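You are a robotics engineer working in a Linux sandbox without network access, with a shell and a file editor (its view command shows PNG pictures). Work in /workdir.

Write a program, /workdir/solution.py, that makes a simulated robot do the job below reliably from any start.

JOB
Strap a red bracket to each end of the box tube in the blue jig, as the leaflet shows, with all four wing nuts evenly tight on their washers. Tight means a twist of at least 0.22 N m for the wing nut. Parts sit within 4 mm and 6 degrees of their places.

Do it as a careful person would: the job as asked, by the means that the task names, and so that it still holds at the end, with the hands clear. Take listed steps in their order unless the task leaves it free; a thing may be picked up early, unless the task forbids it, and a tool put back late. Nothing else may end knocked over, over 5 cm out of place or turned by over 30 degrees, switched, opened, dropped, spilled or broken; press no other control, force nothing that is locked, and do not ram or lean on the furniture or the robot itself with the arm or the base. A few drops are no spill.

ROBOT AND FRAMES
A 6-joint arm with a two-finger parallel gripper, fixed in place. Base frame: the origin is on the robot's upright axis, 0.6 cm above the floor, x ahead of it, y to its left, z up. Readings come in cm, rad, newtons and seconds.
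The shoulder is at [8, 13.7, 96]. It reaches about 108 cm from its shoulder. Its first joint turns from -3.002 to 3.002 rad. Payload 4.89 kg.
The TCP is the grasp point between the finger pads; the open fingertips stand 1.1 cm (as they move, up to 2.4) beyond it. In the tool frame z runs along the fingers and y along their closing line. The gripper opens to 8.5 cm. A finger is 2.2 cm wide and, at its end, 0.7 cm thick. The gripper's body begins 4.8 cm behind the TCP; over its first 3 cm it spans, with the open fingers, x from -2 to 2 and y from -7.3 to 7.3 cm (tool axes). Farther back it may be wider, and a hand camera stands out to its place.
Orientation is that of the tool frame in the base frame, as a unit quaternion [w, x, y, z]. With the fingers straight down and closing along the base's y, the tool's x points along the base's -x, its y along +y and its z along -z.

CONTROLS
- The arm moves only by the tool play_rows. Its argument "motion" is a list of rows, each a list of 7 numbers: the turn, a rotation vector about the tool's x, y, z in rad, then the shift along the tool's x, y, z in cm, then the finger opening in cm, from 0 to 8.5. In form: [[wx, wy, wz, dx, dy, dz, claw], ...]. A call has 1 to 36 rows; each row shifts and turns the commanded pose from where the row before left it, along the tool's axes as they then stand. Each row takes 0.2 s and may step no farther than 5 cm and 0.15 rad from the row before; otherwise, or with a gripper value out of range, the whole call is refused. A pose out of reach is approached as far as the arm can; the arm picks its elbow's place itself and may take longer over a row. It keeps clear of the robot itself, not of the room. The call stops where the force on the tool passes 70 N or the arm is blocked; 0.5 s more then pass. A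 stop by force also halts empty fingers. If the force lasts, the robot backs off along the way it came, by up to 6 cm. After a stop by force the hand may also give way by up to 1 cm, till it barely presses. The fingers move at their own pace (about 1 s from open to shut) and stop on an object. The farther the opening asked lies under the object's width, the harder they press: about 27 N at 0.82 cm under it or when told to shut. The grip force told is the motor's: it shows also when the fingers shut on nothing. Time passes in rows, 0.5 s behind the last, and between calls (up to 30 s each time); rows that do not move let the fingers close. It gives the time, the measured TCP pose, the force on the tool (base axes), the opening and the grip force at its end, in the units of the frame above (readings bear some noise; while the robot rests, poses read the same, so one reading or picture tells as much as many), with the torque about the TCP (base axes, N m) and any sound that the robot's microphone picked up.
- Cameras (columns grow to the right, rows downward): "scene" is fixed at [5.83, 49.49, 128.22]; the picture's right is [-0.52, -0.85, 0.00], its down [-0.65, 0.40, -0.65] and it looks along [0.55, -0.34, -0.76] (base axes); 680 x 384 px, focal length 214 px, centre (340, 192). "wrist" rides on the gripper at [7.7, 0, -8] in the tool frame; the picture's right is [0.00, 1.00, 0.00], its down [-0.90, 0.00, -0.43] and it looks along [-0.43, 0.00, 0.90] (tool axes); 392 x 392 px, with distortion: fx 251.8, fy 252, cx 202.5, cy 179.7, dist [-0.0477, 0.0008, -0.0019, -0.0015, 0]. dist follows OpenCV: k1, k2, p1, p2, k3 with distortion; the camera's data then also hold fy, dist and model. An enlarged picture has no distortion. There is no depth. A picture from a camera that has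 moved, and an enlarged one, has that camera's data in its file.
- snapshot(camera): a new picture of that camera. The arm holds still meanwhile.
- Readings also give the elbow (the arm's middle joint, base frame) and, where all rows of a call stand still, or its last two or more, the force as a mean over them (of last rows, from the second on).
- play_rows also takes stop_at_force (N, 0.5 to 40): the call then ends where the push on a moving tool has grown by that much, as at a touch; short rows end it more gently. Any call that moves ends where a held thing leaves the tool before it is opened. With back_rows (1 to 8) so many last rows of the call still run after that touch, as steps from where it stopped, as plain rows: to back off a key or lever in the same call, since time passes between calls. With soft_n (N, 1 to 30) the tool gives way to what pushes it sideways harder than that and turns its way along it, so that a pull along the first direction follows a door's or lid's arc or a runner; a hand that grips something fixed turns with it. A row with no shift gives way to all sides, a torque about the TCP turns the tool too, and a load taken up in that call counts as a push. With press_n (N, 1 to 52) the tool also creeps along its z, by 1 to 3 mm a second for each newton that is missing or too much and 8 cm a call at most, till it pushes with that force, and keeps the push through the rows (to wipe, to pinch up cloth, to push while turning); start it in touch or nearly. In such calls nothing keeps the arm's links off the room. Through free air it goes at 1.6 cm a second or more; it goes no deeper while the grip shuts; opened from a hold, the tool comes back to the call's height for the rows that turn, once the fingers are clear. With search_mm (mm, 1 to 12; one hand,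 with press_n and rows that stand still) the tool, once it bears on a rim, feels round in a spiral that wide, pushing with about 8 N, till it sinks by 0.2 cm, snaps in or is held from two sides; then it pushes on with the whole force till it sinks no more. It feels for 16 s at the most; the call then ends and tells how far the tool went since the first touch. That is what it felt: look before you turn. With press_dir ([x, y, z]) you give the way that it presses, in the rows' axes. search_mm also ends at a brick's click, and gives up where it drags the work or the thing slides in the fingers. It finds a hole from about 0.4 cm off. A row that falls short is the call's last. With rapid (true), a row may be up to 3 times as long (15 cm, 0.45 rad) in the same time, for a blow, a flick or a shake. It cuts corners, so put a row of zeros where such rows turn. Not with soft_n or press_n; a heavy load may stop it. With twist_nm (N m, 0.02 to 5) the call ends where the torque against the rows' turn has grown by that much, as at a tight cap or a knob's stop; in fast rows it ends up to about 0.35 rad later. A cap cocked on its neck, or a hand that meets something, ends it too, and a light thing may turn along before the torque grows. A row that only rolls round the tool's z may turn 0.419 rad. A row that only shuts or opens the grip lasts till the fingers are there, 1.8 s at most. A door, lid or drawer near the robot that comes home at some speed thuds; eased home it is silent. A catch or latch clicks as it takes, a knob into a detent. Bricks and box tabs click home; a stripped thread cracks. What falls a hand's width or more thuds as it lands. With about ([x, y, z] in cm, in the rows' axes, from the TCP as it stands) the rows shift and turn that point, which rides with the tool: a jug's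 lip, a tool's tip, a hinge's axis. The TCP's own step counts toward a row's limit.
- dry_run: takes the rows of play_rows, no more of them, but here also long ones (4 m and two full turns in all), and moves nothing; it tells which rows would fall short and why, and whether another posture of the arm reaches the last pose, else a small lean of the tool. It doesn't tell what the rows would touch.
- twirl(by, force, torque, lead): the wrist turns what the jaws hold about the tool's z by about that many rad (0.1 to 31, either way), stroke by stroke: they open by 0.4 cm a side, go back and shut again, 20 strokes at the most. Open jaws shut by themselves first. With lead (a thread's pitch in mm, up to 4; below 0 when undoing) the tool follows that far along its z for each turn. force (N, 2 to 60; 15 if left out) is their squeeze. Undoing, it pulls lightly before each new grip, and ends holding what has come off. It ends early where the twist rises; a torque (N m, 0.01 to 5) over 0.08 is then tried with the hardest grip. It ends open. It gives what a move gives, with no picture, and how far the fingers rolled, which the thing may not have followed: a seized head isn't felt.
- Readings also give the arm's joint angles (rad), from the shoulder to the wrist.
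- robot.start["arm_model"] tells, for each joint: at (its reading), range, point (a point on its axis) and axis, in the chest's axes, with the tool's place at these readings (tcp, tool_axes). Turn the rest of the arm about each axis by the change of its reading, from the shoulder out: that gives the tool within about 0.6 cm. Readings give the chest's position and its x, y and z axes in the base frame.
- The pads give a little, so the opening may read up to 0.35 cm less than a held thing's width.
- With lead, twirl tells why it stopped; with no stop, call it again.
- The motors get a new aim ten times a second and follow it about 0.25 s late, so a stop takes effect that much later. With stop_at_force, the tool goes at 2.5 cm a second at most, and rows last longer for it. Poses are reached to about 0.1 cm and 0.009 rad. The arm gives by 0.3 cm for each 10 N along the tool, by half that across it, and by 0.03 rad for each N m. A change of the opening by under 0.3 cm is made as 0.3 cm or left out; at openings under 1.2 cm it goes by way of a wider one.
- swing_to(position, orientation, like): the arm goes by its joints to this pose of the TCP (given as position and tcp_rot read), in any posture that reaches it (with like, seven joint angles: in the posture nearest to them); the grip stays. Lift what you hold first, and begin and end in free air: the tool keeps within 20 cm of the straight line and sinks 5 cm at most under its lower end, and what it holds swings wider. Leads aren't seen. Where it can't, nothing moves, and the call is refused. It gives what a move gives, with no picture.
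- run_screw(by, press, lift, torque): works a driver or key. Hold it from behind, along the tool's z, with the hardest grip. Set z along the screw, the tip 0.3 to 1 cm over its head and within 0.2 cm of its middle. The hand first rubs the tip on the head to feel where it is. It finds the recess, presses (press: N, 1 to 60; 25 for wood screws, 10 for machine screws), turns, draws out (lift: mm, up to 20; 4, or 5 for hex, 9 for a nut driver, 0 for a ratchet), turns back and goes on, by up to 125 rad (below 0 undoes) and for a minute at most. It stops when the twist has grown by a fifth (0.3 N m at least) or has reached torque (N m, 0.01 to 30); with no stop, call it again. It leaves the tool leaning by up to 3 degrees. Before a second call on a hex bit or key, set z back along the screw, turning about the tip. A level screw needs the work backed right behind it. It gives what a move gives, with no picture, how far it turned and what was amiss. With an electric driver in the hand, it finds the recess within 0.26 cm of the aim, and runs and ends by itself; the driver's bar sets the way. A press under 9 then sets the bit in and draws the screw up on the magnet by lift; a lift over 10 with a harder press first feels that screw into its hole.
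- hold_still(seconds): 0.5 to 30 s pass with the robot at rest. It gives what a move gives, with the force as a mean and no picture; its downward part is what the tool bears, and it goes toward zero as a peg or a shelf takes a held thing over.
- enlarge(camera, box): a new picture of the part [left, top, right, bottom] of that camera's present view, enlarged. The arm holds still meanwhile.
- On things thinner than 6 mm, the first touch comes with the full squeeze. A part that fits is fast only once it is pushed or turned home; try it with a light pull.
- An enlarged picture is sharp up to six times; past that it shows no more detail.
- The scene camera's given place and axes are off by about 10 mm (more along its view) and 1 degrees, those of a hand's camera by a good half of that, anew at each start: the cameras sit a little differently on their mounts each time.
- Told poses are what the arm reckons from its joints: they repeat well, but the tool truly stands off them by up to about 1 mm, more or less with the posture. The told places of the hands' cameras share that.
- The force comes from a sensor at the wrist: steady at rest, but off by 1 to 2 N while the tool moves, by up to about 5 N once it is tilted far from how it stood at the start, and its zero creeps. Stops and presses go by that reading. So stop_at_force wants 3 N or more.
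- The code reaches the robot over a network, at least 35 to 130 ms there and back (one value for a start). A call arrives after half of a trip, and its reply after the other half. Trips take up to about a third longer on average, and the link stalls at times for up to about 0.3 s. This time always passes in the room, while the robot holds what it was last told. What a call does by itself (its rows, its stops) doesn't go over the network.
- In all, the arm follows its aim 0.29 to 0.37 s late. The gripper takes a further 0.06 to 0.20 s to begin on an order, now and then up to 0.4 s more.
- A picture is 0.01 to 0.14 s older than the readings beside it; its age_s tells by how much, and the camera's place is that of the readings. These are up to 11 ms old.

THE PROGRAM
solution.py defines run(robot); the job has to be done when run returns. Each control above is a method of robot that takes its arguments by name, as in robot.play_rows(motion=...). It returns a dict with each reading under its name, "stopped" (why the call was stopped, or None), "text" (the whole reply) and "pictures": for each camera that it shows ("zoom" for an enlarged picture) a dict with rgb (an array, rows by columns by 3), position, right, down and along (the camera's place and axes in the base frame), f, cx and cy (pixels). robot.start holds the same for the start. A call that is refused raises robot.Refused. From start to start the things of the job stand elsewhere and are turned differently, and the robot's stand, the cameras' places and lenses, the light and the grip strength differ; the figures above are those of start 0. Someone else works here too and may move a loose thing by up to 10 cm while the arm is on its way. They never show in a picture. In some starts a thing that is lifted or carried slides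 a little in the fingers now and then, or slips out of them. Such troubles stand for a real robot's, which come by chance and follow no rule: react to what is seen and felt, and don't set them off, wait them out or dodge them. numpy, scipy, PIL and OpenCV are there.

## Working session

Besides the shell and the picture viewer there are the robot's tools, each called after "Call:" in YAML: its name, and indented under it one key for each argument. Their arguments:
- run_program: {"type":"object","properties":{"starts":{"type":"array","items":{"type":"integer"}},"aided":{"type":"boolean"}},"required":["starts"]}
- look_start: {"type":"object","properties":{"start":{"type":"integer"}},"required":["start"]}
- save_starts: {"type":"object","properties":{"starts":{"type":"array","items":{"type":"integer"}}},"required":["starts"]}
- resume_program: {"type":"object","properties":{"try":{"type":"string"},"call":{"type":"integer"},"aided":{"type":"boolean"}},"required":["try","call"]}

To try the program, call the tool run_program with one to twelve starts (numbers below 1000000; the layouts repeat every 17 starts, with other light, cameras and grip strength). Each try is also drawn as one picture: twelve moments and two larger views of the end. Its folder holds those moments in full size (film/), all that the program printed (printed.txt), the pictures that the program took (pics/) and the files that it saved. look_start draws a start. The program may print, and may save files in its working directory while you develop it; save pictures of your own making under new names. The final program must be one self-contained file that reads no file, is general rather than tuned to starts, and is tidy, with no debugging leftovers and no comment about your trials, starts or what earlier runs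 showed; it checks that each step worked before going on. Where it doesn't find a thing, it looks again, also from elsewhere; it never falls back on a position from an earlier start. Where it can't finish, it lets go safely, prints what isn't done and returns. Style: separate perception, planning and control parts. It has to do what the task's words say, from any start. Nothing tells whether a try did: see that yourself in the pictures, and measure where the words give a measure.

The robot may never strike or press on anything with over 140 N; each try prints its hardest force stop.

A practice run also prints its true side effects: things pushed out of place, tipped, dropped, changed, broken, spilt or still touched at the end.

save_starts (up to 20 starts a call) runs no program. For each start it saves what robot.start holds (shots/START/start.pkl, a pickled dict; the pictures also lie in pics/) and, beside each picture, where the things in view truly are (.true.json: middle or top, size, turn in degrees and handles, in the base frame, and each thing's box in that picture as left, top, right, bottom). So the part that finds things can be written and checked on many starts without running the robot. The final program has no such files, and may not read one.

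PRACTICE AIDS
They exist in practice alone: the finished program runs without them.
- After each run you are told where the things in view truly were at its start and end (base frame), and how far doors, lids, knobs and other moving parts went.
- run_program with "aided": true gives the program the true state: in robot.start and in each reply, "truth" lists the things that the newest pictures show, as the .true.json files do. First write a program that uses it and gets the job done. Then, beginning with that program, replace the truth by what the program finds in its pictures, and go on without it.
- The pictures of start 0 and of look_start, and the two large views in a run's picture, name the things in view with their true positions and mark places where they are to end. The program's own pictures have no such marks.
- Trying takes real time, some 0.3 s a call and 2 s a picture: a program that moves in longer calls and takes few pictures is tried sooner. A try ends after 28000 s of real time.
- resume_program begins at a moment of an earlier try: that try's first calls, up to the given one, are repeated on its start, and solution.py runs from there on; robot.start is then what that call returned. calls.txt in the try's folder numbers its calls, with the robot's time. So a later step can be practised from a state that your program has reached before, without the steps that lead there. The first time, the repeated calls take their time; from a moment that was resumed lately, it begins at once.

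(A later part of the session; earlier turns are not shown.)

View /workdir/runs/038_start72/film.png

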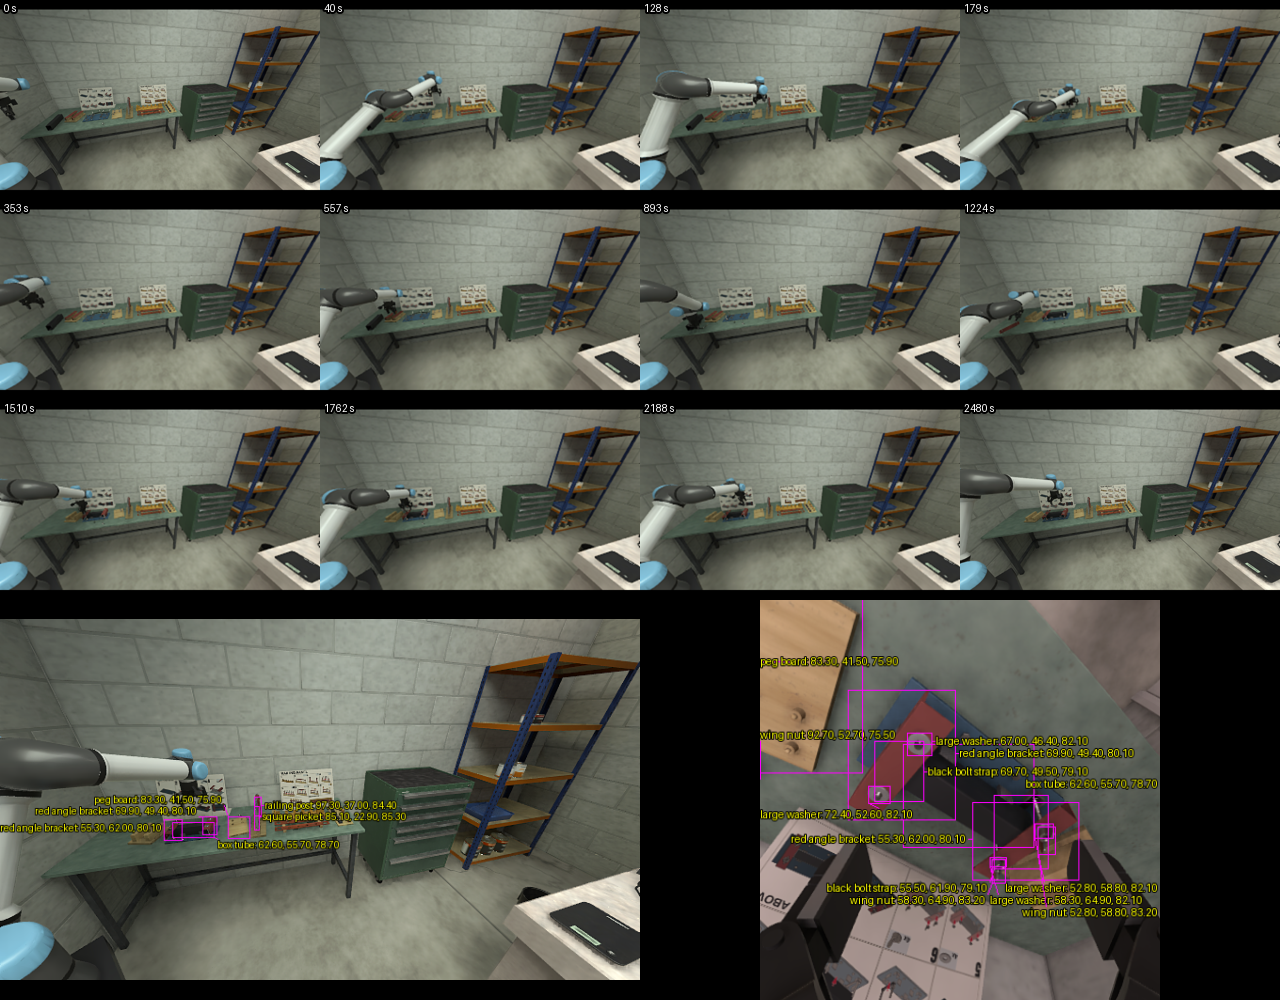

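```bash
cd /workdir && cat src/c_parts.py
```

```text
# ======================================================================
# The things of the job
# ======================================================================

PLATE = 0.8             # thickness of the jig's plate; the jig's frame lies on its top, y away from the robot
POCKET_X = 9.3          # the straps' places along the jig
BOLT_X = 4.1            # the bolts' places along a strap, and the holes' along a bracket
BAR = 0.25              # thickness of a strap's bar
BOLT_TOP = 7.35
THREAD_TOP = 7.25       # where a nut rests on the bolt's chamfer
TUBE_HEIGHT = 6.0
SHEET = 0.3             # thickness of a bracket
BRACKET_TOP = BAR + TUBE_HEIGHT + SHEET
WASHER_HEIGHT = 0.2
WASHER_FLATS = 2.205    # a washer's rim has eight flats, which can be felt but not seen; its width across them
HUB = 1.69              # width of a wing nut's hub
LEAD = 0.125 / (2 * math.pi)    # how far a nut goes along its bolt for each radian
SLAB = 1.2              # thickness of the boards that hold the washers and the brackets
PEGS = [(x, y) for x in (-3, 3) for y in (2.5, 7.5)]
PEG_SHOULDER = 2.2
BATTENS = (-3.55, 3.95)
BATTEN_TOP = 5.4


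def jig_shape():
    def stop(face, back, span, height, order):
        profile = ((face, 0), (back, 0), (back, height), ((face + back) / 2, height), (face, height - 0.4))
        return np.array([[a, b, z] for b in span for a, z in profile])[:, order]

    across, along = [0, 1, 2], [1, 0, 2]
    return Shape([block((-13.48, 13.48), (-6.79, 6.79), (-PLATE, 0)),
                  *mirrored(stop(POCKET_X + 0.77, POCKET_X + 1.37, (3.2, 5.2), 1.135, across), "xy"),
                  *mirrored(stop(POCKET_X - 0.77, POCKET_X - 1.37, (3.2, 5.2), 1.135, across), "xy"),
                  *mirrored(stop(4.87, 5.47, (POCKET_X - 0.77, POCKET_X + 0.77), 1.135, along), "xy"),
                  *mirrored(stop(2.06, 2.66, (3.8, 6.2), 2.435, along), "xy"),
                  *mirrored(stop(11.06, 11.66, (-1.5, 1.5), 1.635, across), "x"),
                  *mirrored(lathe([(0.63, 0), (0.63, 0.45), (0.55, 0.54)], (4.5, 5.2), 6, math.pi / 2), "xy")], 0.5)


def strap_shape():
    """Its frame is under the middle of the bar, with z along the bolts."""
    bolt = lathe([(0.385, 0.75), (0.385, BOLT_TOP - 0.07), (0.31, BOLT_TOP)], (BOLT_X, 0), 20)
    head = lathe([(0.7, BAR), (0.7, 0.75)], (BOLT_X, 0), 6)
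    return Shape([block((-4.7, 4.7), (-0.6, 0.6), (0, BAR)), *mirrored(head, "x"), *mirrored(bolt, "x")], 0.22)


def tube_shape():
    corner = [(11, 1.7 + 0.3 * math.cos(a), TUBE_HEIGHT / 2 - 0.3 + 0.3 * math.sin(a)) for a in np.radians([0, 30, 60, 90])]
    return Shape([np.concatenate(mirrored(np.array(corner), "xyz"))], 0.4)


def bracket_shape():
    """Its frame is on top, midway between the bolt holes; the hanging flange is at +y."""
    holes = [(middle, normal, 0.475) for s in (1, -1) for middle, normal in (
        ((s * BOLT_X, 0, 0), EZ), ((s * BOLT_X, 0, -SHEET), -EZ),
        ((s * 6.13, 2.15, -2.15), EY), ((s * 6.13, 2.15 - SHEET, -2.15), -EY))]
    return Shape([block((-7.8, 7.8), (-1.65, 2.15), (-SHEET, 0)),
                  block((-7.8, 7.8), (2.15 - SHEET, 2.15), (-3.8, -SHEET))], 0.22, holes)


def washer_shape():
    half = WASHER_HEIGHT / 2
    return Shape([lathe([(r, s * z) for r, z in ((1.2, half - 0.04), (1.16, half)) for s in (1, -1)], sides=40)], 0.15,
                 [((0, 0, s * (half - 0.02)), s * EZ, 0.435) for s in (1, -1)])


def nut_shape():
    """Its frame is under the hub, with the wings along x."""
    outline = [(0.75, 0.2), (1.3, 0.39), (1.9, 1.21), (1.85, 1.8), (1.62, 2.03), (1.14, 1.97), (0.72, 0.97)]
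    wing = np.array([[x, y, z] for x, z in outline for y in (-0.16, 0.16)])
    return Shape([lathe([(HUB / 2, 0), (HUB / 2, 0.98)]), *mirrored(wing, "x")], 0.13,
                 [((0, 0, 0), -EZ, 0.5), ((0, 0, 0.98), EZ, 0.5)])


def peg_board_shape():
    slab = block((-6, 6), (-10.5, 10.5), (0, SLAB))
    pegs = [lathe([(r, SLAB), (r, top)], at) for at in PEGS for r, top in ((0.7, PEG_SHOULDER), (0.3, 2.6))]
    return Shape([slab], 0.4, boxes=Boxes.around([slab, *pegs]))


def batten_board_shape():
    slab = block((-6.5, 6.5), (-8.5, 8.5), (0, SLAB))
    battens = [block((x - 1.2, x + 1.2), (-7, 7), (SLAB, BATTEN_TOP)) for x in BATTENS]
    return Shape([slab], 0.4, boxes=Boxes.around([slab, *battens]))


def leaflet_shape():
    """A leaning sheet on a stand; its frame is on the bench, under the middle of its lower edge."""
    lean, sheet = pose(rot(EX * rad(-15)), 0.55 * EZ), block((-21, 21), (0, 0.2), (0, 30))
    return Shape([apply(lean, sheet)], 0.6, boxes=Boxes.join([
        Boxes.around([sheet]).grown(0.5).at(lean), Boxes.around([block((-21.5, 21.5), (3, 12.5), (0, 12))])]))


JIG = jig_shape()
ASSEMBLY = Boxes.around(mirrored(block((POCKET_X - 1.65, POCKET_X + 2.15), (-7.8, 7.8), (0, BRACKET_TOP)), "x"))

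# What is fixed together with the jig, in its frame: the bench, its two walls, the rack of bars and the next workplace.
BENCH = np.array([[-58.0, -20.0], [34.0, 34.0]])
FIXTURES = Boxes.around([
    block((-58, 150), (-20, 34), (-6, -PLATE)),
    block((-70, -57.5), (-90, 34), (-PLATE, 150)), block((-58, 150), (33.5, 45), (-PLATE, 150)),
    block((34, 43), (-12.6, 17.9), (-PLATE, 0.7)),
    block((37, 40), (-11.5, 5), (0, 3.8)), block((37.5, 39.5), (-11, 4.5), (0, 19.4)),
    block((36, 41), (6, 17.5), (0, 3.8)), block((36.4, 40.6), (6.5, 17), (0, 17.7)),
    block((45, 150), (-12, 34), (0, 7)), block((54, 150), (18, 34), (0, 30))])


@dataclass
class Pinch:
    """A place for the fingers on a part."""
    middle: tuple
    line: np.ndarray                # the closing line
    width: float
    places: list                    # where on the pads the middle may be
    cost: float = 0.0
    firm: bool = True               # whether it is exact enough for fitting the part
    second: np.ndarray = None       # from the middle to another contact that the pads must cover
    approach: np.ndarray = None     # the only way that the fingers may point
    sag: float = 0.0                # how far the part may swing down in a weak grip


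class Kind:
    """A sort of thing: its shape, the turns that leave it looking the same, and how it lies and is pinched.

    cell is the grain (cm) of a search for it, and sure the score of a fit that can be trusted.
    rests are (rotation, cost of using it as a halt on the way, or None).
    perch is the height above the bench at which it is kept on its board, if any.
    tint is its colour against the bench's, as mean and spread of brightness, redness and yellowness.
    lookalikes are the changes of its pose that are easily overlooked.
    """

    def __init__(self, name, shape, cell, sure, twins=(), rests=((np.eye(3), 0),), pinches=(),
                 perch=None, tint=None, lookalikes=()):
        self.name, self.shape, self.cell, self.sure = name, shape, cell, sure
        self.rests, self.pinches, self.perch, self.tint, self.lookalikes = rests, pinches, perch, tint, lookalikes
        self.twins = [pose(rot(turn)) for turn in ((0, 0, 0), *twins)]
        self.round, self.small = len(twins) > 8, shape.radius < 3

    def lying(self, rests=None):
        """Its rests, or the given ones, at all headings that look different, as finely as a search needs them."""
        rests = [R for R, _ in self.rests] if rests is None else rests
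        count, rotations = int(math.pi * self.shape.radius / self.cell), []
        for k, R in enumerate(rests):
            alike = [sum(R[2] @ twin[:3, :3] @ other[2] > 0.999 for twin in self.twins) for other in rests[:k + 1]]
            if not any(alike[:-1]):
                turns = np.linspace(0, 2 * math.pi / alike[-1], max(1, count // alike[-1]), endpoint=False)
                rotations += [rot(EZ * turn) @ R for turn in turns]
        return rotations

    def tumbled(self):
        """Rotations with any side up, for a thing that leans on something."""
        ups = [heading(2.4 * k) * math.sqrt(1 - z * z) + z * EZ for k, z in enumerate(np.linspace(-0.99, 0.99, 110))]
        turns = np.array(self.twins)[:, :3, :3]
        return self.lying([frame_zx(up, EX).T for up in ups if np.argmax(turns @ up @ (0.3, 0.5, 0.8)) == 0])

    def level(self, R):
        """The rest that is nearest to a rotation, at the same heading."""
        rests = [rest for rest, _ in self.rests] + [np.eye(3)]
        up = max((R @ (rest[2] @ twin[:3, :3]) for rest in rests for twin in self.twins), key=lambda v: v[2])
        return rot(unit(np.cross(up, EZ)) * angle_between(up, EZ)) @ R

    def tipped_up(self, T, shares):
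        """Poses on the way from T to upright on the same spot, so low that what sags is still borne by the floor."""
        up, floor = T[:3, 2], apply(T, self.shape.corners)[:, 2].min()
        poses = [turned(T, unit(np.cross(up, EZ)) * angle_between(up, EZ) * share) for share in shares]
        return [shifted(P, EZ * (floor + 0.12 - apply(P, self.shape.corners)[:, 2].min())) for P in poses]

    def toppled(self, R):
        """A rotation like R in which to let go of such a thing; what is round is not left standing on its rim."""
        return rot(math.copysign(0.5 * self.round, R[2, 2]) * np.cross(R[:, 2], EZ)) @ R

    def miss(self, A, B):
        """Distance and angle between two poses of such a thing."""
        shift = norm(apply(A, self.shape.middle) - apply(B, self.shape.middle))
        if self.round:
            return shift, abs(wrap(angle_between(A[:3, 2], B[:3, 2]), math.pi))
        return shift, min(gap(A @ twin, B)[1] for twin in self.twins)


def pad_places(*places):
    """Places on a pad as (sideways, depth behind the fingertip), with their mirror images."""
    return sorted({(side * x, depth) for x, depth in places for side in (1, -1)})


def skew_pinches(skew, width, stagger, cost):
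    """Pinches across the tips of a nut's wings but askew, for when one tip is on the floor."""
    return [Pinch(1.35 * EZ - apart / 2, heading(turn), width, ON_WING, cost, False, apart)
            for turn in (skew, -skew) for apart in np.outer((stagger, -stagger), heading(turn + math.pi / 2))]


def low_pinches(middle, line, width, down, height, leans, cost):
    """Pinches just above the floor. They use the corners of the pads, since level fingertips run over so low a rim."""
    return [Pinch(middle, line, width, pad_places((0.9, (height + 0.035 - 0.2 * math.sin(lean)) / math.cos(lean))), cost,
                  approach=rot(side * lean * line) @ down) for lean in leans for side in (1, -1)]


HALF_TURN = EZ * math.pi
WOOD = ((0.0, 0.28, 0.17), (1.5, 0.13, 0.17))
ON_BOLT = pad_places((0, 0.4), (0, 1.0), (0.6, 0.3), (0.75, 0.3))
ON_WING = pad_places((0, 0.25), (0, 0.5), (0, 1.0), (0.6, 0.14), (0.85, 0.14), (0.7, 0.3), (0.6, 0.6))
DIAMETERS = [heading(k * math.pi / 12) for k in range(12)]

STRAP = Kind("strap", strap_shape(), 0.3, 0.38, [HALF_TURN],
             [(rot(EX * rad(92)), 0), (rot(EX * rad(-92)), 0), (np.eye(3), 1.5)],
             [Pinch((s * BOLT_X, 0, z), EX, 0.78, ON_BOLT, 0.1 * abs(z - 4)) for s in (1, -1) for z in (2.8, 4.4, 6.0)]
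             + [Pinch((s * BOLT_X, 0, 6.0), EY, 0.78, [(0, 1.0)], 0.3) for s in (1, -1)]
             + [Pinch((s * BOLT_X, 0, z), EX, 0.78, ON_BOLT, 0.2 * z, False, sag=7.0) for s in (1, -1) for z in (2.6, 5.0)]
             + [Pinch((0, 0, BAR / 2), EZ, BAR, pad_places((0, 0.45), (0.6, 0.3)), firm=False)],
             tint=((-0.55, 0.1, -0.04), (0.35, 0.1, 0.15)))
TUBE = Kind("tube", tube_shape(), 0.5, 0.52, np.eye(3) * math.pi,
            [(rot(EX * k * math.pi / 2), 0) for k in range(4)],
            [Pinch((0, 0, z), EY, 4.0, [(0, 1.5)], 0.1 * (z == 0)) for z in (-1.2, 0, 1.2)]
            + [Pinch((0, y, 0), EZ, 6.0, [(0, 1.2)], 0.3, False) for y in (-0.6, 0.6)],
            tint=((-0.8, 0.11, -0.13), (0.4, 0.1, 0.12)))
BRACKET = Kind("bracket", bracket_shape(), 0.4, 0.55, [],
               [(rot(EX * math.pi), 0), (rot(EX * -math.pi / 2), 0), (rot(EX * math.pi / 4), 2.0)]
               + [(rot(EY * side * math.pi / 2), 0.5) for side in (1, -1)],
               [Pinch((0, 0.25, -0.15), EY, 3.8, pad_places((0, 0.55), (0, 0.35), (0.6, 0.3)))]
               + [Pinch((x, 0.25, -0.15), EY, 3.8, [(0, 1.4)], 0.7 * abs(x)) for x in (3.5, 0, -3.5)]
               + [Pinch((x, y, z), line, width, pad_places((0, 0.9), (0.6, 0.4)), 0.4 * abs(x), False, sag=1.6 * abs(x))
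                  for y, z, line, width in ((2, -3, EY, SHEET), (-0.85, -0.15, EZ, SHEET), (2, -1.9, EZ, 3.8))
                  for x in (0, 3.5, -3.5, 7, -7)]
               + low_pinches((0, 0.25, -1.9), unit(EY - EZ), 5.37, -unit(EY + EZ), 0.21, (0.14, 0.45, 0.75), 1.5),
               perch=BATTEN_TOP + SHEET - 3.8, tint=((-0.3, 0.7, 0.05), (1.0, 0.2, 0.4)),
               lookalikes=[turned(np.eye(4), rotvec(rot(EX * k * math.pi / 2) @ rot(HALF_TURN * (k // 4))), (0, 0.25, -1.9))
                           for k in range(1, 8)])
WASHER = Kind("washer", washer_shape(), 0.15, 0.6,
              [rotvec(rot(EZ * k * math.pi / 6) @ rot(EX * flip)) for k in range(12) for flip in (0, math.pi)][1:],
              [(np.eye(3), 0), (rot(EX * math.pi / 2), None)],
              [Pinch((0, 0, 0), line, 2.4, pad_places((0, 0.3), (0, 0.45), (0.8, 0.25))) for line in DIAMETERS[::2]]
              + [pinch for line in DIAMETERS for down in (EZ, -EZ)
                 for pinch in low_pinches((0, 0, 0), line, 2.4, down, WASHER_HEIGHT / 2, (0.14, 0.35, 0.55), 0.0)],
              perch=PEG_SHOULDER)
NUT = Kind("wing nut", nut_shape(), 0.2, 0.5, [HALF_TURN],
           [(np.eye(3), 0), (rot(EX * rad(123)), 0), (rot(EX * rad(-123)), 0), (rot(EX * math.pi), None)]
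           + [(rot(EY * roll) @ rot(EX * side * math.pi / 2), 0.3 if roll else None)
              for roll in (0.36, 0, -0.36) for side in (1, -1)],
           [Pinch((0, 0, 0.55), EY, HUB, [(0, 0.25)], approach=-EZ),
            Pinch((0, 0, 0.5), EY, HUB, pad_places((0, 0.3), (0.5, 0.3)), 0.3, False),
            Pinch((0, 0, 1.35), EX, 3.8, ON_WING, firm=False),
            Pinch((0, 0, 1.0), EZ, 2.0, pad_places((0, 0.7), (0, 0.4)), 1.0, False)]
           + skew_pinches(0.26, 3.76, 0.76, 0.2) + skew_pinches(0.36, 3.7, 1.23, 2.4),
           lookalikes=[pose(rot(EZ * k * math.pi / 6)) for k in range(1, 6)])
PEG_BOARD = Kind("peg board", peg_board_shape(), 0.5, 0.5, [HALF_TURN], tint=WOOD)
BATTEN_BOARD = Kind("batten board", batten_board_shape(), 0.5, 0.5, [HALF_TURN], tint=WOOD)
LEAFLET = Kind("leaflet", leaflet_shape(), 0.8, 0.45)

PARTS, BOARDS = (STRAP, TUBE, BRACKET, WASHER, NUT), (BATTEN_BOARD, PEG_BOARD)
STOCK = {BRACKET: 2, TUBE: 1, PEG_BOARD: 1, BATTEN_BOARD: 1, STRAP: 2, WASHER: 4, NUT: 4}


class Thing:
    def __init__(self, kind, T):
        self.kind, self.shape, self.pose = kind, kind.shape, T
        self.exact = False      # whether it has been looked at closely, and left alone since
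        self.fitted = False     # whether it has its place in the assembly
        self.misses = []        # the tool poses of grasps that came to nothing
        self.halts = []         # the poses in which it has been put down on its way
        self.twist = 0.0        # for a nut: the torque with which it last resisted,
        self.proofs = 0         # and how many times in a row that was as it should be

    @property
    def middle(self):
        return apply(self.pose, self.shape.middle)

    @property
    def boxes(self):
        return self.shape.boxes.at(self.pose)


class World:
    """What is known of the workplace."""

    # Until the bench has been surveyed, parts may lie anywhere on it and the leaflet anywhere along its back.
    UNSURVEYED = Boxes.around([block((-58, 34), (-20, 34), (-PLATE, 6)), block((-40, 34), (17, 34), (0, 14)),
                               block((-40, 34), (21, 34), (0, 31))])

    def __init__(self, jig):
        self.jig, self.things, self.surveyed = jig, [], False

    @property
    def bench(self):
        return self.jig[2, 3] - PLATE

    def all(self, kind):
        return [thing for thing in self.things if thing.kind is kind]

    def loose(self, kind):
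        return [thing for thing in self.all(kind) if not thing.fitted]

    def near(self, boxes, reach, kinds=PARTS):
        return [thing for thing in self.things if thing.kind in kinds and boxes.clearance(thing.boxes, reach) < reach]

    def disturb(self, boxes, reach, kinds=PARTS):
        """Notes that the things near these boxes may have been moved."""
        for thing in self.near(boxes, reach, kinds):
            thing.exact = False

    def obstacles(self, *but):
        """All solid things as boxes; the bench comes first."""
        return Boxes.join([FIXTURES.at(self.jig), JIG.boxes.at(self.jig)]
                          + [thing.boxes for thing in self.things if thing not in but])

    def drawn(self, *but):
        """The shapes whose edges are expected in pictures, with their poses."""
        return [(JIG, self.jig)] + [(thing.shape, thing.pose) for thing in self.things if thing not in but]

    def on_bench(self, points, border=0.0):
        local = apply(inv(self.jig), points)[..., :2]
        return ((local > BENCH[0] + border) & (local < BENCH[1] - border)).all(-1)

    def supports(self, point, *but):
        """Which of the obstacles are level, broad enough to bear a thing, and under a point."""
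        boxes = self.obstacles(*but)
        upright = np.abs(boxes.axes[:, 2]) > 0.995
        local = np.einsum("ni,nij->nj", point - boxes.middle, boxes.axes)
        return upright.any(1) & (upright | ((boxes.half > 1.8) & (np.abs(local) < boxes.half))).all(1) & (boxes.tops() < point[2])

    def floor(self, point, *but):
        """The height of the bench, plate, board or part under a point."""
        return float(self.obstacles(*but).tops()[self.supports(point, *but)].max(initial=self.bench))

    def has_room(self, kind, T, *but):
        """Whether such a thing could be there without going through another."""
        solid, inner = self.obstacles(*but).grown(-0.3), [piece.mean(0) for piece in kind.shape.pieces if not kind.small]
        twin = any(norm(thing.middle - apply(T, kind.shape.middle)) < 1 for thing in self.all(kind) if thing not in but)
        sunk = solid.distance(apply(T, [*inner, *kind.shape.points[::5]])) == 0
        return not twin and sunk.mean() < 0.15 and not sunk[:len(inner)].any()
```

```bash
cd /workdir && cat src/f_kin.py src/g1_route.py src/g2_grasp.py src/g3_seats.py
```

```text
# ======================================================================
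# Planning: the arm's kinematics and the room it takes up
# ======================================================================

def fingertip(opening):
    """How far the fingertips stand beyond the TCP; they swing on an arc."""
    return math.sqrt(5.7 ** 2 - (opening / 2 - 0.55) ** 2) - 3.27


def finger_boxes(opening, sweep=None):
    """The two fingers in the tool frame; with sweep, all the room they take on the way to that opening."""
    other = opening if sweep is None else sweep
    y0, y1, z = min(opening, other) / 2, max(opening, other) / 2, max(fingertip(opening), fingertip(other))
    return Boxes.around(mirrored(block((-1.1, 1.1), (y0, y1 + 0.75), (z - 3.8, z)), "y")
                        + mirrored(block((-0.9, 0.9), (y1 + 0.7, y1 + 1.25), (z - 3.8, z - 0.6)), "y"))


def knuckle_boxes(opening):
    y, z = opening / 2, fingertip(opening)
    return Boxes.around(mirrored(block((-1.5, 1.5), (y, y + 3.2), (z - 6.0, z - 3.8)), "y")
                        + mirrored(block((-2, 2), (0.6 * y, max(6.3, y + 3.1)), (-10.5, z - 5.6)), "y")
                        + [block((-2, 2), (-3, 3), (-10.5, -4.8))])


HAND_BODY = Boxes.join([
    Boxes.around([block((-3.8, 3.8), (-3.8, 3.8), (-19, -8.6)), block((-5.7, -3), (-1.5, 1.5), (-12.3, -7.7)),
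                  block((3, 8), (-0.8, 0.8), (-12.5, -9))]),
    Boxes.around([block((-1.7, 1.7), (-2.2, 2.2), (-3.0, 0.5))]).at(pose(rot(EY * -0.443), (7.7, 0, -7.9)))])


def hand_boxes(opening, sweep=None):
    return Boxes.join([finger_boxes(opening, sweep), knuckle_boxes(opening).grown(0.15), HAND_BODY.grown(0.4)])


class Kinematics:
    """Closed-form kinematics of the six-joint arm in its elbow-up, wrist-out posture."""

    JOINTS = [0, 1, 3, 4, 5, 6]
    # Balls (middle, radius) that enclose the hand with room to spare.
    BALLS = np.array([(0, 0, -20, 6.3), (0, 0, -13, 7), (0, 4, -6, 6), (0, -4, -6, 6), (0, 0, 0, 8), (8, 0, -9, 6)])

    def __init__(self, start):
        model = start["arm_model"]
        point = np.array(model["point"])[self.JOINTS]
        sideways = heading(model["at"][0] + math.pi / 2)
        self.base = point[0] + start["chest position"]
        self.limits = np.array(model["range"])[self.JOINTS] + (0.06, -0.06)
        self.limits[2, 0], self.limits[4] = 0.25, (0.3, 2.8)
        self.upper = norm(np.cross(point[2] - point[1], sideways))
        self.fore = norm(np.cross(point[3] - point[2], sideways))
        self.offset = (point[4] - point[0]) @ sideways
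        along = np.array(model["tool_axes"])[:, 2]
        self.link = norm(np.cross(model["tcp"] - point[4], along))
        self.hand = (model["tcp"] - point[4]) @ along
        self.bodies = [Boxes.around(pieces).grown(0.8) for pieces in (
            [block((-4, 4), (-4.5, 5), (0, self.fore + 4))],
            [block((-4, 4), (-5, self.offset + 4), (-4, 4)),
             block((-5.8, self.link), (self.offset - 4, self.offset + 4), (-4, 4))],
            [block((-3.9, 3.9), (-3.9, 3.9), (-self.hand - 5.8, -19))])]

    def _frames(self, q):
        """Frames at the elbow, the wrist's first joint and the tool."""
        turn = rot(EZ * q[0])
        elbow = pose(turn @ rot(EY * (q[1] + q[2])), self.base + turn @ rot(EY * q[1]) @ EZ * self.upper)
        wrist = pose(turn @ rot(EY * (q[1] + q[2] - q[3])), apply(elbow, EZ * self.fore))
        R = wrist[:3, :3] @ rot(EX * (math.pi / 2 - q[4])) @ np.diag([-1.0, 1, -1]) @ rot(EZ * q[5])
        return elbow, wrist, pose(R, apply(wrist, (self.link, self.offset, 0)) + R[:, 2] * self.hand)

    def forward(self, q):
        return self._frames(q)[2]

    def inverse(self, T, strict=True):
        """The joint angles for a tool pose, or None if it is out of reach (strict: or cramped)."""
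        z = T[:3, 2]
        centre = T[:3, 3] - self.hand * z - self.base
        radius = math.hypot(centre[0], centre[1])
        if radius < 2 * self.offset:
            return None
        swing = azimuth(centre) - math.asin(self.offset / radius)
        out, sideways = heading(swing), heading(swing + math.pi / 2)
        pitch = math.atan2(-z @ out, -z[2])
        link = out * math.cos(pitch) - EZ * math.sin(pitch)
        r, h = (centre - self.link * link) @ out, centre[2] - self.link * link[2]
        cosine = (r * r + h * h - self.upper ** 2 - self.fore ** 2) / (2 * self.upper * self.fore)
        if abs(cosine) > 1:
            return None
        elbow = math.acos(cosine)
        shoulder = math.atan2(r, h) - math.atan2(self.fore * math.sin(elbow), self.upper + self.fore * cosine)
        roll = math.atan2(link @ T[:3, 1], -link @ T[:3, 0])
        q = np.array([swing, shoulder, elbow, shoulder + elbow - pitch, angle_between(z, sideways), roll])
        if not strict:
            return q
        within = ((q > self.limits[:, 0]) & (q < self.limits[:, 1])).all()
        off_pedestal = min(r, centre @ out) > 30 or min(h, centre[2]) > 10
        return q if within and off_pedestal and self._off_forearm(T, out, shoulder, r * out + h * EZ) else None

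    def _off_forearm(self, T, out, shoulder, wrist):
        """Whether the hand is well clear of the forearm; if it is not, the arm changes its posture unbidden."""
        elbow = self.upper * (math.sin(shoulder) * out + math.cos(shoulder) * EZ)
        along, balls = (wrist - elbow) / self.fore, apply(T, self.BALLS[:, :3]) - self.base - elbow
        apart = balls - np.minimum(balls @ along, self.fore)[:, None] * along
        return bool(((apart ** 2).sum(1) > (self.BALLS[:, 3] + 5.3) ** 2).all())

    def boxes(self, q):
        """The forearm and the wrist."""
        return Boxes.join([body.at(T) for body, T in zip(self.bodies, self._frames(q))])


def eased(steps):
    """Shares of the way, row by row, for a move that is so many full steps long."""
    count = math.ceil(steps + 1.0) if steps > 0.3 else 1
    k = np.arange(count)
    speed = np.minimum(1, (np.minimum(k, k[::-1]) + 1) / 2)
    return np.cumsum(speed) / speed.sum()


class Space:
    """The free room for the arm, with its fingers at some opening and perhaps a load (boxes in the tool frame)."""

    def __init__(self, kinematics, obstacles, opening, load=None):
        self.kin, self.obstacles = kinematics, obstacles
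        self.front = Boxes.join([hand_boxes(opening)] + ([] if load is None else [load]))

    def clearance(self, T, most=2.0):
        """The least gap to the obstacles with the tool at T, or -inf if T is out of reach."""
        q = self.kin.inverse(T)
        if q is None:
            return -math.inf
        return Boxes.join([self.front.at(T), self.kin.boxes(q)]).clearance(self.obstacles, most)

    def way_out(self, T, first, last):
        """A direction in which the tool can leave T, as near to the first as may be; failing that, the least cramped."""
        enough = min(0.2, self.clearance(T) - 0.03)
        ways = [unit((1 - share) * first + share * last) for share in (0.0, 0.3, 0.6, 1.0)]
        return max(ways, key=lambda way: min(enough, *(self.clearance(shifted(T, 0.5 * k * way)) for k in range(1, 11))))

    def leg(self, A, B, step):
        """Poses from A to B: straight for the TCP, while the wrist turns the way its joints allow."""
        qa, qb = self.kin.inverse(A, strict=False), self.kin.inverse(B, strict=False)
        if qa is None or qb is None:
            return None

        def along(s):
            return pose(self.kin.forward(qa + s * (qb - qa))[:3, :3], (1 - s) * A[:3, 3] + s * B[:3, 3])

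        marks = [along(s)[:3, :3] for s in np.linspace(0, 1, 7)]
        turn = 6 * max(norm(rotvec(a.T @ b) * (1, 1, 0.5)) for a, b in itertools.pairwise(marks))
        return [along(s) for s in eased(max(gap(A, B)[0] / step, turn / (0.032 * step)))]

    def route(self, A, B, step, cruise, berth):
        """Poses along a clear way from A to B, or None.

        Away from its ends it keeps above the height cruise, and gives all things that berth.
        """
        ends = [(T, max(-1.0, self.clearance(T)) - 0.1, self.front.at(T).lowest()) for T in (A, B)]

        def clear(T):
            needed = min(berth, *(room + 0.15 * gap(T, end)[0] for end, room, _ in ends))
            level = min(cruise, *(low - 2 + 0.5 * norm((T - end)[:2, 3]) for end, _, low in ends))
            return (self.front.at(T).lowest() > level and self.clearance(T) >= needed) or gap(T, A)[0] < 0.5

        def raised(T, level, inward):
            return shifted(T, EZ * max(0.0, level - T[2, 3]) - inward * unit((T[:3, 3] - self.kin.base) * (1, 1, 0)))

        def hanging(T):
            q = self.kin.inverse(T, strict=False)
            return T if q is None else pose(self.kin.forward([*q[:3], q[1] + q[2], math.pi / 2, q[5]])[:3, :3], T[:3, 3])

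        top = max(A[2, 3], B[2, 3])
        arches = [[raised(A, top + up, a), raised(B, top + up, b)] for up in (0, 4, 9, 16, 26)
                  for a, b in ((0, 0), (3, 3), (0, 12), (12, 0), (12, 12), (25, 25))]
        for way in [[], *arches, *([a, hanging(a), hanging(b), b] for a, b in arches)]:
            poses = []
            for a, b in itertools.pairwise([A, *way, B]):
                leg = self.leg(a, b, step) if max(gap(a, b)) > 1e-3 else []
                if leg is None or not all(map(clear, leg[::-1])):
                    break
                poses += leg
            else:
                if all(clear(blend(a, b, 0.5)) for a, b in itertools.pairwise([A, *poses])):
                    return poses or [B]
        return None

    def viewpoints(self, mount, target, distances, elevations, azimuths, start):
        """Clear tool poses that aim the camera at the target, those nearest to start first."""
        q0, found = self.kin.inverse(start, strict=False), []
        for rank, (distance, elevation) in enumerate(itertools.product(distances, elevations)):
            for turn in azimuths:
                way = heading(turn) * math.cos(elevation) - EZ * math.sin(elevation)
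                T = pose(frame_zx(way, np.cross(EZ, heading(turn))), target - distance * way) @ inv(mount)
                if self.clearance(T) > 1.5:
                    found.append((0.5 * rank + np.abs(self.kin.inverse(T) - q0) @ (1, 1, 1, 1, 1, 0.5), T))
        return [T for _, T in sorted(found, key=lambda entry: entry[0])]


class Grasps:
    """All the ways to hold a kind of part: tool poses in the part's frame, and the room that the hand takes."""

    PLAY = 0.5      # the least by which the fingers open wider than the part

    def __init__(self, kind):
        rows = []
        for pinch in kind.pinches:
            line, width = pinch.line, pinch.width
            room, shut = hand_boxes(width + self.PLAY, width), hand_boxes(width + 0.3)
            first = np.cross(line, np.cross(line, EZ if abs(line[2]) < 0.9 else EY))
            ways = [rot(line * k * math.pi / 18) @ first for k in range(36)] if pinch.approach is None else [pinch.approach]
            for z, side, (x, depth) in itertools.product(ways, (1, -1), pinch.places):
                R = frame_zx(z, np.cross(side * line, z))
                G = pose(R, pinch.middle - R @ (x, 0, fingertip(width) - depth))
                covered = pinch.second is None or (pinch.second @ z < 0 and abs(x + pinch.second @ R[:, 0]) < 0.9)
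                if kind.round or (covered and shut.at(G).clearance(kind.shape.boxes, 0.5) > -0.1 * (pinch.second is not None)):
                    rows.append((room.at(G), G, width, pinch.cost + 0.1 / depth + 0.1 / (1.1 - abs(x)), pinch.firm, pinch.sag))
        hands, *columns = zip(*rows)
        self.poses, self.width, self.cost, self.firm, self.sag = map(np.array, columns)
        self.hands, self.count = Boxes.join(hands), len(hands[0].middle)

    def boxes(self, index):
        return self.hands[(np.reshape(index, (-1, 1)) * self.count + np.arange(self.count)).ravel()]


@dataclass
class Hop:
    """One pick and place."""
    grasp: np.ndarray       # the tool's pose in the part's frame
    width: float            # the part's width there
    target: np.ndarray      # where the part goes
    sag: float              # how far it may swing down on the way
    last: bool = False      # whether the target is a goal rather than a halt
    tips: bool = False      # whether the part is tipped upright before it is lifted


class Planner:
    """Finds the grasps, and the halts for changing them, that bring a part to a goal."""

    HOP_COST = 2.0
    # A halt needs wider margins than the place where a part is, since it never comes to lie quite as planned.
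    AT_START, AT_GOAL, AT_HALT = (-0.06, 0.01, 0.04), (0.01, 0.01, 0.04), (0.01, 0.25, 0.1)

    def __init__(self, kinematics, world):
        self.kin, self.world = kinematics, world
        self._grasps = {}

    def grasps(self, kind):
        if kind not in self._grasps:
            self._grasps[kind] = Grasps(kind)
        return self._grasps[kind]

    def free_spots(self, thing, count, keep_clear=()):
        """Roomy places for a thing, some way apart, towards the bench's front; for what may roll, not at its edge."""
        world, radius = self.world, max(3.5, thing.shape.radius)
        enough, from_edge = (1.2, 14) if thing.kind.small else (3.0, 0)
        local = np.array(list(itertools.product(np.arange(-46, 28, 1.5), BENCH[0, 1] + radius + np.arange(1.6, 24, 1.1))))
        spots = apply(world.jig, np.column_stack([local, np.full(len(local), -PLATE)]))
        others = Boxes.join([world.obstacles(thing)[1:], Boxes.around([square(spot, 7) for spot in keep_clear])])
        room = others.distance(spots + 0.4 * EZ) - radius
        detour = np.linalg.norm(spots - thing.middle, axis=1) + np.abs(local[:, 0])
        merit = np.minimum(room, enough) - 0.02 * detour - 0.12 * np.abs(local[:, 1] - BENCH[0, 1] - from_edge)
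        chosen = []
        for k in np.argsort(-merit):
            if room[k] > -0.25 * radius and len(chosen) < count and all(norm(spots[k] - s) > 9 for s in chosen):
                chosen.append(spots[k])
        return chosen

    def lay_outs(self, thing, rests, spots, headings=12):
        """(cost, pose) for the thing lying free at these spots."""
        others, first = self.world.obstacles(thing)[1:], azimuth(self.world.jig[:3, 0])
        poses = [(cost, thing.shape.resting(rot(EZ * (first + 2 * math.pi * k / headings)) @ R, spot, spot[2]))
                 for spot in spots for R, cost in rests if cost is not None for k in range(headings)]
        return [(cost, T) for cost, T in poses if thing.shape.boxes.at(T).clearance(others) > 0.7]

    def _rough_costs(self, grasps, T):
        """The least that each grasp can cost with the part at T, going by the tool's tilt and its reach."""
        tools = T @ grasps.poses
        z, tcp = tools[:, :3, 2], tools[:, :3, 3]
        tilt = np.arccos(np.clip(-z[:, 2], -1, 1))
        tip = tcp[:, 2] + 2.1 * z[:, 2] - 1.1 * np.abs(tools[:, 2, 0]) - (grasps.width / 2 + 1) * np.abs(tools[:, 2, 1])
        wrist = np.linalg.norm(tcp - self.kin.hand * z - self.kin.base, axis=1)
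        possible = (tilt < rad(78)) & (tip > self.world.bench) & (wrist < self.kin.upper + self.kin.fore + self.kin.link)
        return np.where(possible, 0.15 * tilt + 0.5 * tilt ** 2 + 0.3 * tilt ** 4, np.inf)

    def _true_costs(self, thing, T, rough, margins):
        """The rough costs, with what nearness to obstacles and to the joints' limits adds to them.

        margins are the least gaps to the floor and to other things, and the least angle left to the joints.
        """
        grasps, obstacles = self.grasps(thing.kind), self.world.obstacles(thing)
        costs, index, joints = np.full(len(rough), np.inf), [], []
        for k in np.nonzero(np.isfinite(rough))[0]:
            tool = T @ grasps.poses[k]
            q = self.kin.inverse(tool)
            if q is not None and self.kin.inverse(shifted(tool, 8 * EZ)) is not None:
                index.append(k)
                joints.append(q)
        if not index:
            return costs
        hands, joints = grasps.boxes(index).at(T), np.array(joints)
        floors = self.world.supports(apply(T, thing.shape.middle), thing)
        below = hands.gaps(obstacles[floors], 0.1).reshape(len(index), -1).min(1)
        beside = hands.gaps(obstacles[~floors], 0.6).reshape(len(index), -1).min(1)
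        spare = np.minimum(joints - self.kin.limits[:, 0], self.kin.limits[:, 1] - joints).min(1)
        for k, q, low, near, left in zip(index, joints, below, beside, spare):
            if np.greater((low, near, left), margins).all() and self.kin.boxes(q).clearance(obstacles, 0.6) > 0.3:
                costs[k] = rough[k] + 3 * (0.6 - near) ** 2 + 2 * max(0.0, 0.3 - left) + 5 * max(0.0, -low)
        return costs

    def next_hop(self, thing, goals, spots, firm=True):
        """The first hop of the cheapest way to one of the goals, given as (cost, pose), with halts at these spots.

        None if there is no way.
        """
        grasps = self.grasps(thing.kind)
        stations = [(np.inf, thing.pose), *goals, *self.lay_outs(thing, thing.kind.rests, spots)]
        fees = np.array([fee + sum(np.abs(T - halt).max() < 0.6 for halt in thing.halts) for fee, T in stations])
        is_goal = np.isin(np.arange(len(stations)), 1 + np.arange(len(goals)))
        costs = np.array([self._rough_costs(grasps, T) for _, T in stations], np.float32)
        if firm:
            costs[np.ix_(is_goal, ~grasps.firm)] = np.inf
        costs[0] += self._miss_costs(thing, thing.pose @ grasps.poses)
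        checked = set()
        while True:
            way = self._cheapest_way(costs, grasps.cost + self.HOP_COST, fees, is_goal)
            if way is None:
                return None
            fresh = [s for s in (0, way[-1][1], *(s for _, s in way)) if s not in checked]
            if not fresh:
                g, s = way[0]
                DEV("plan", thing.kind.name, len(checked), "checked;", [(round(math.degrees(math.acos(-(stations[a][1] @ grasps.poses[k])[2, 2] * .99999))), round(math.degrees(math.acos(-(stations[b][1] @ grasps.poses[k])[2, 2] * .99999))), float(grasps.width[k]), round(float(costs[a, k] + costs[b, k] + grasps.cost[k] + fees[b]), 1)) for a, (k, b) in zip([0] + [x for _, x in way], way)])  # DEV
                return Hop(grasps.poses[g], float(grasps.width[g]), stations[s][1], float(grasps.sag[g]),
                           bool(is_goal[s] and firm), bool(grasps.firm[g] and self._needs_tipping(thing, thing.pose)))
            s, T = fresh[0], stations[fresh[0]][1]
            margins = self.AT_START if s == 0 else self.AT_GOAL if is_goal[s] else self.AT_HALT
            costs[s] = self._true_costs(thing, T, costs[s], margins)
            for P in thing.kind.tipped_up(T, (1, 0.66, 0.33)) if self._needs_tipping(thing, T) else []:
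                tipping = np.where(grasps.firm & np.isfinite(self._rough_costs(grasps, P)), costs[s], np.inf)
                costs[s, grasps.firm] = self._true_costs(thing, P, tipping, margins)[grasps.firm]
            checked.add(s)

    @staticmethod
    def _needs_tipping(thing, T):
        """A strap that is lifted by a level bolt swings round it, so it is stood up on the bench first."""
        return thing.kind is STRAP and T[2, 2] < 0.9

    def hop_to_stand(self, nut, keep_clear=()):
        """The next hop towards having a nut upright in the open; it may be let go askew, as it rights itself."""
        for count in (2, 5):
            spots = self.free_spots(nut, count, keep_clear)
            goals = [(2 * up + 4 * tilt ** 2, nut.shape.resting(T[:3, :3] @ rot(EX * tilt), T[:3, 3], T[2, 3] + up))
                     for _, T in self.lay_outs(nut, NUT.rests[:1], spots) if self._leaves_hub_free(nut, T)
                     for tilt in (0, 0.25, -0.25, 0.45, -0.45) for up in (0, 0.4)]
            hop = self.next_hop(nut, goals, spots, firm=False)
            if hop:
                return hop
        return None

    def _leaves_hub_free(self, nut, T):
        """Whether a nut that stands at T can be taken by its hub, even when the brackets are in their places."""
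        grasps = self.grasps(NUT)
        space = Space(self.kin, Boxes.join([self.world.obstacles(nut)[1:], ASSEMBLY.at(self.world.jig)]), HUB + 1)
        return any(space.clearance(T @ grasp) > 0.4 for grasp in grasps.poses[grasps.firm])

    def rough_hop(self, thing):
        """A hop that takes a thing by whatever the fingers can get at, and carries it to a free spot as it hangs."""
        obstacles, points = self.world.obstacles(thing), apply(thing.pose, thing.shape.points)
        outward, options = azimuth(thing.middle - self.kin.base), []
        leans = [(0, 0)] + [(tilt, side) for tilt in (0.35, 0.7) for side in (0, 0.8, -0.8, 1.6, -1.6)]
        for centre, (tilt, side), roll in itertools.product([thing.middle, *thing.boxes.middle], leans, range(24)):
            R = frame_zx(heading(outward + side) * math.sin(tilt) - EZ * math.cos(tilt), heading(roll * math.pi / 12))
            local = (points - centre) @ R
            for depth in (0.7, 0.35, 0.0, -0.35):
                between = local[(np.abs(local[:, 0]) < 1.1) & (local[:, 2] < depth)]
                if len(between) > 8:
                    left, right = between[between[:, 1].argmin()], between[between[:, 1].argmax()]
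                    width, bite = right[1] - left[1], depth - between[:, 2].min()
                    if width < 7.5:
                        tool = pose(R, centre + R @ (0, (left + right)[1] / 2, depth - fingertip(width)))
                        cost = tilt + angle_between(right - left, EY) + 0.5 / bite + self._miss_costs(thing, tool[None])[0]
                        options.append((cost + 0.1 * (width + norm(centre - thing.middle)), width, tool))
        targets = self.lay_outs(thing, [(thing.kind.toppled(thing.pose[:3, :3]), 0)], self.free_spots(thing, 4))
        for _, width, tool in sorted(options, key=lambda option: option[0]):
            space, grasp = Space(self.kin, obstacles, width + Grasps.PLAY), inv(thing.pose) @ tool
            if space.clearance(tool) > 0.05 and space.front.at(tool).distance(points).min() > 0:
                for _, T in targets:
                    if space.clearance(shifted(T @ grasp, 2 * EZ)) > 1:
                        DEV("rough hop", thing.kind.name, width, tool[:3, 2])  # DEV
                        return Hop(grasp, width, T, min(7.0, thing.shape.radius - 1))
        return None

    @staticmethod
    def _miss_costs(thing, tools):
        """What these tool poses cost extra for being like ones that have failed, or for meeting a washer's flats alike."""
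        costs, lines = np.zeros(len(tools)), np.arctan2(tools[:, 1, 1], tools[:, 0, 1])
        for miss in thing.misses:
            costs += 1.5 * ((tools[:, :3, :3] * miss[:3, :3]).sum((1, 2)) > 2.8)
            costs += 2.0 * (thing.kind is WASHER) * (np.abs(wrap(lines - azimuth(miss[:3, 1]), math.pi / 4)) < rad(7.5))
        return costs

    @staticmethod
    def _cheapest_way(costs, grasp_fees, fees, is_goal):
        """(grasp, station) pairs that lead from station 0 to a goal in three hops at most."""
        ahead, layers, best, hops = np.where(is_goal, fees, np.inf), [], np.inf, 0
        while len(layers) < 3 and best > (len(layers) + 1) * grasp_fees.min():
            arriving = costs + ahead[:, None].astype(np.float32)
            leaving = costs + (arriving.min(0) + grasp_fees).astype(np.float32)
            layers.append((leaving, arriving))
            if leaving[0].min() < best:
                best, hops = leaving[0].min(), len(layers)
            ahead = np.where(is_goal, np.inf, leaving.min(1) + fees)
        way, station = [], 0
        for leaving, arriving in layers[:hops][::-1]:
            grasp = int(leaving[station].argmin())
            station = int(arriving[:, grasp].argmin())
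            way.append((grasp, station))
        return way or None


@dataclass
class Seat:
    """A part's place in the assembly."""
    name: str
    stage: int              # its step in the leaflet
    kind: Kind
    place: np.ndarray       # in the jig's frame
    entry: float            # the height from which the part is lowered
    push: float             # the force with which it is lowered
    play: float = 0.15      # by how much the aim is changed when it does not go in
    drop: float = 0.0       # how far above its place it is let go, so that the fingers touch nothing
    part: Thing = None
    tries: int = 0          # the picks, good and bad, spent on it

    def takes(self, thing, world):
        """Whether a thing sits here."""
        if self.kind is NUT:
            offset = apply(inv(world.jig @ self.place), thing.pose[:3, 3])
            return norm(offset[:2]) < 0.6 and -1.0 < offset[2] < 0.25 and thing.pose[2, 2] > 0.99
        shift, turn = self.kind.miss(thing.pose, world.jig @ self.place)
        return shift < 0.39 and turn < rad(5.5)

    def aim(self, world):
        """The pose to bring a part to; what goes over the bolts is aimed at them as they stand."""
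        T = world.jig @ self.place
        if self.kind in (STRAP, TUBE):
            return T
        tips = apply(self.strap(world).pose, [(s * BOLT_X, 0, BOLT_TOP) for s in (1, -1)])
        if self.kind is BRACKET:
            line = tips[0] - tips[1]
            return pose(frame_zx(EZ, line * (line @ T[:3, 0])), (*(tips.mean(0) + 0.03 * T[:3, 1])[:2], T[2, 3]))
        return pose(T[:3, :3], (*min(tips, key=lambda tip: norm(tip - T[:3, 3]))[:2], T[2, 3]))

    def strap(self, world):
        return min(world.all(STRAP), key=lambda strap: norm(strap.middle - apply(world.jig, self.place[:3, 3])))

    def goals(self, world):
        turns = [pose(rot(EZ * k * math.pi / 6)) for k in range(12)] if self.kind is NUT else self.kind.twins
        return [(0.0, shifted(self.aim(world) @ turn, self.drop * EZ)) for turn in turns]


def leaflet_seats():
    """All seats in the leaflet's order. That of a nut is the tip of its bolt."""
    ends = (("left", -1), ("right", 1))
    bolts = [(f"{end} {side}", s * POCKET_X, y) for end, s in ends for side, y in (("rear", BOLT_X), ("front", -BOLT_X))]

    def across(s, x, z):
        return pose(rot(EZ * -s * math.pi / 2), (s * x, 0, z))

    return ([Seat(f"{end} strap", 1, STRAP, across(s, POCKET_X + 0.04, 0), 2.5, 8, 0.25) for end, s in ends]
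            + [Seat("tube", 2, TUBE, pose(None, (0, 0, BAR + TUBE_HEIGHT / 2)), 3.6, 12, 0.25)]
            + [Seat(f"{end} bracket", 3, BRACKET, across(s, POCKET_X, BRACKET_TOP), 3.7, 4, drop=0.5) for end, s in ends]
            + [Seat(f"{bolt} washer", 4, WASHER, pose(None, (x, y, BRACKET_TOP + WASHER_HEIGHT / 2)), 2.1, 4, drop=0.35)
               for bolt, x, y in bolts]
            + [Seat(f"{bolt} wing nut", 5, NUT, pose(None, (x, y, THREAD_TOP)), 1.6, 4) for bolt, x, y in bolts])
```

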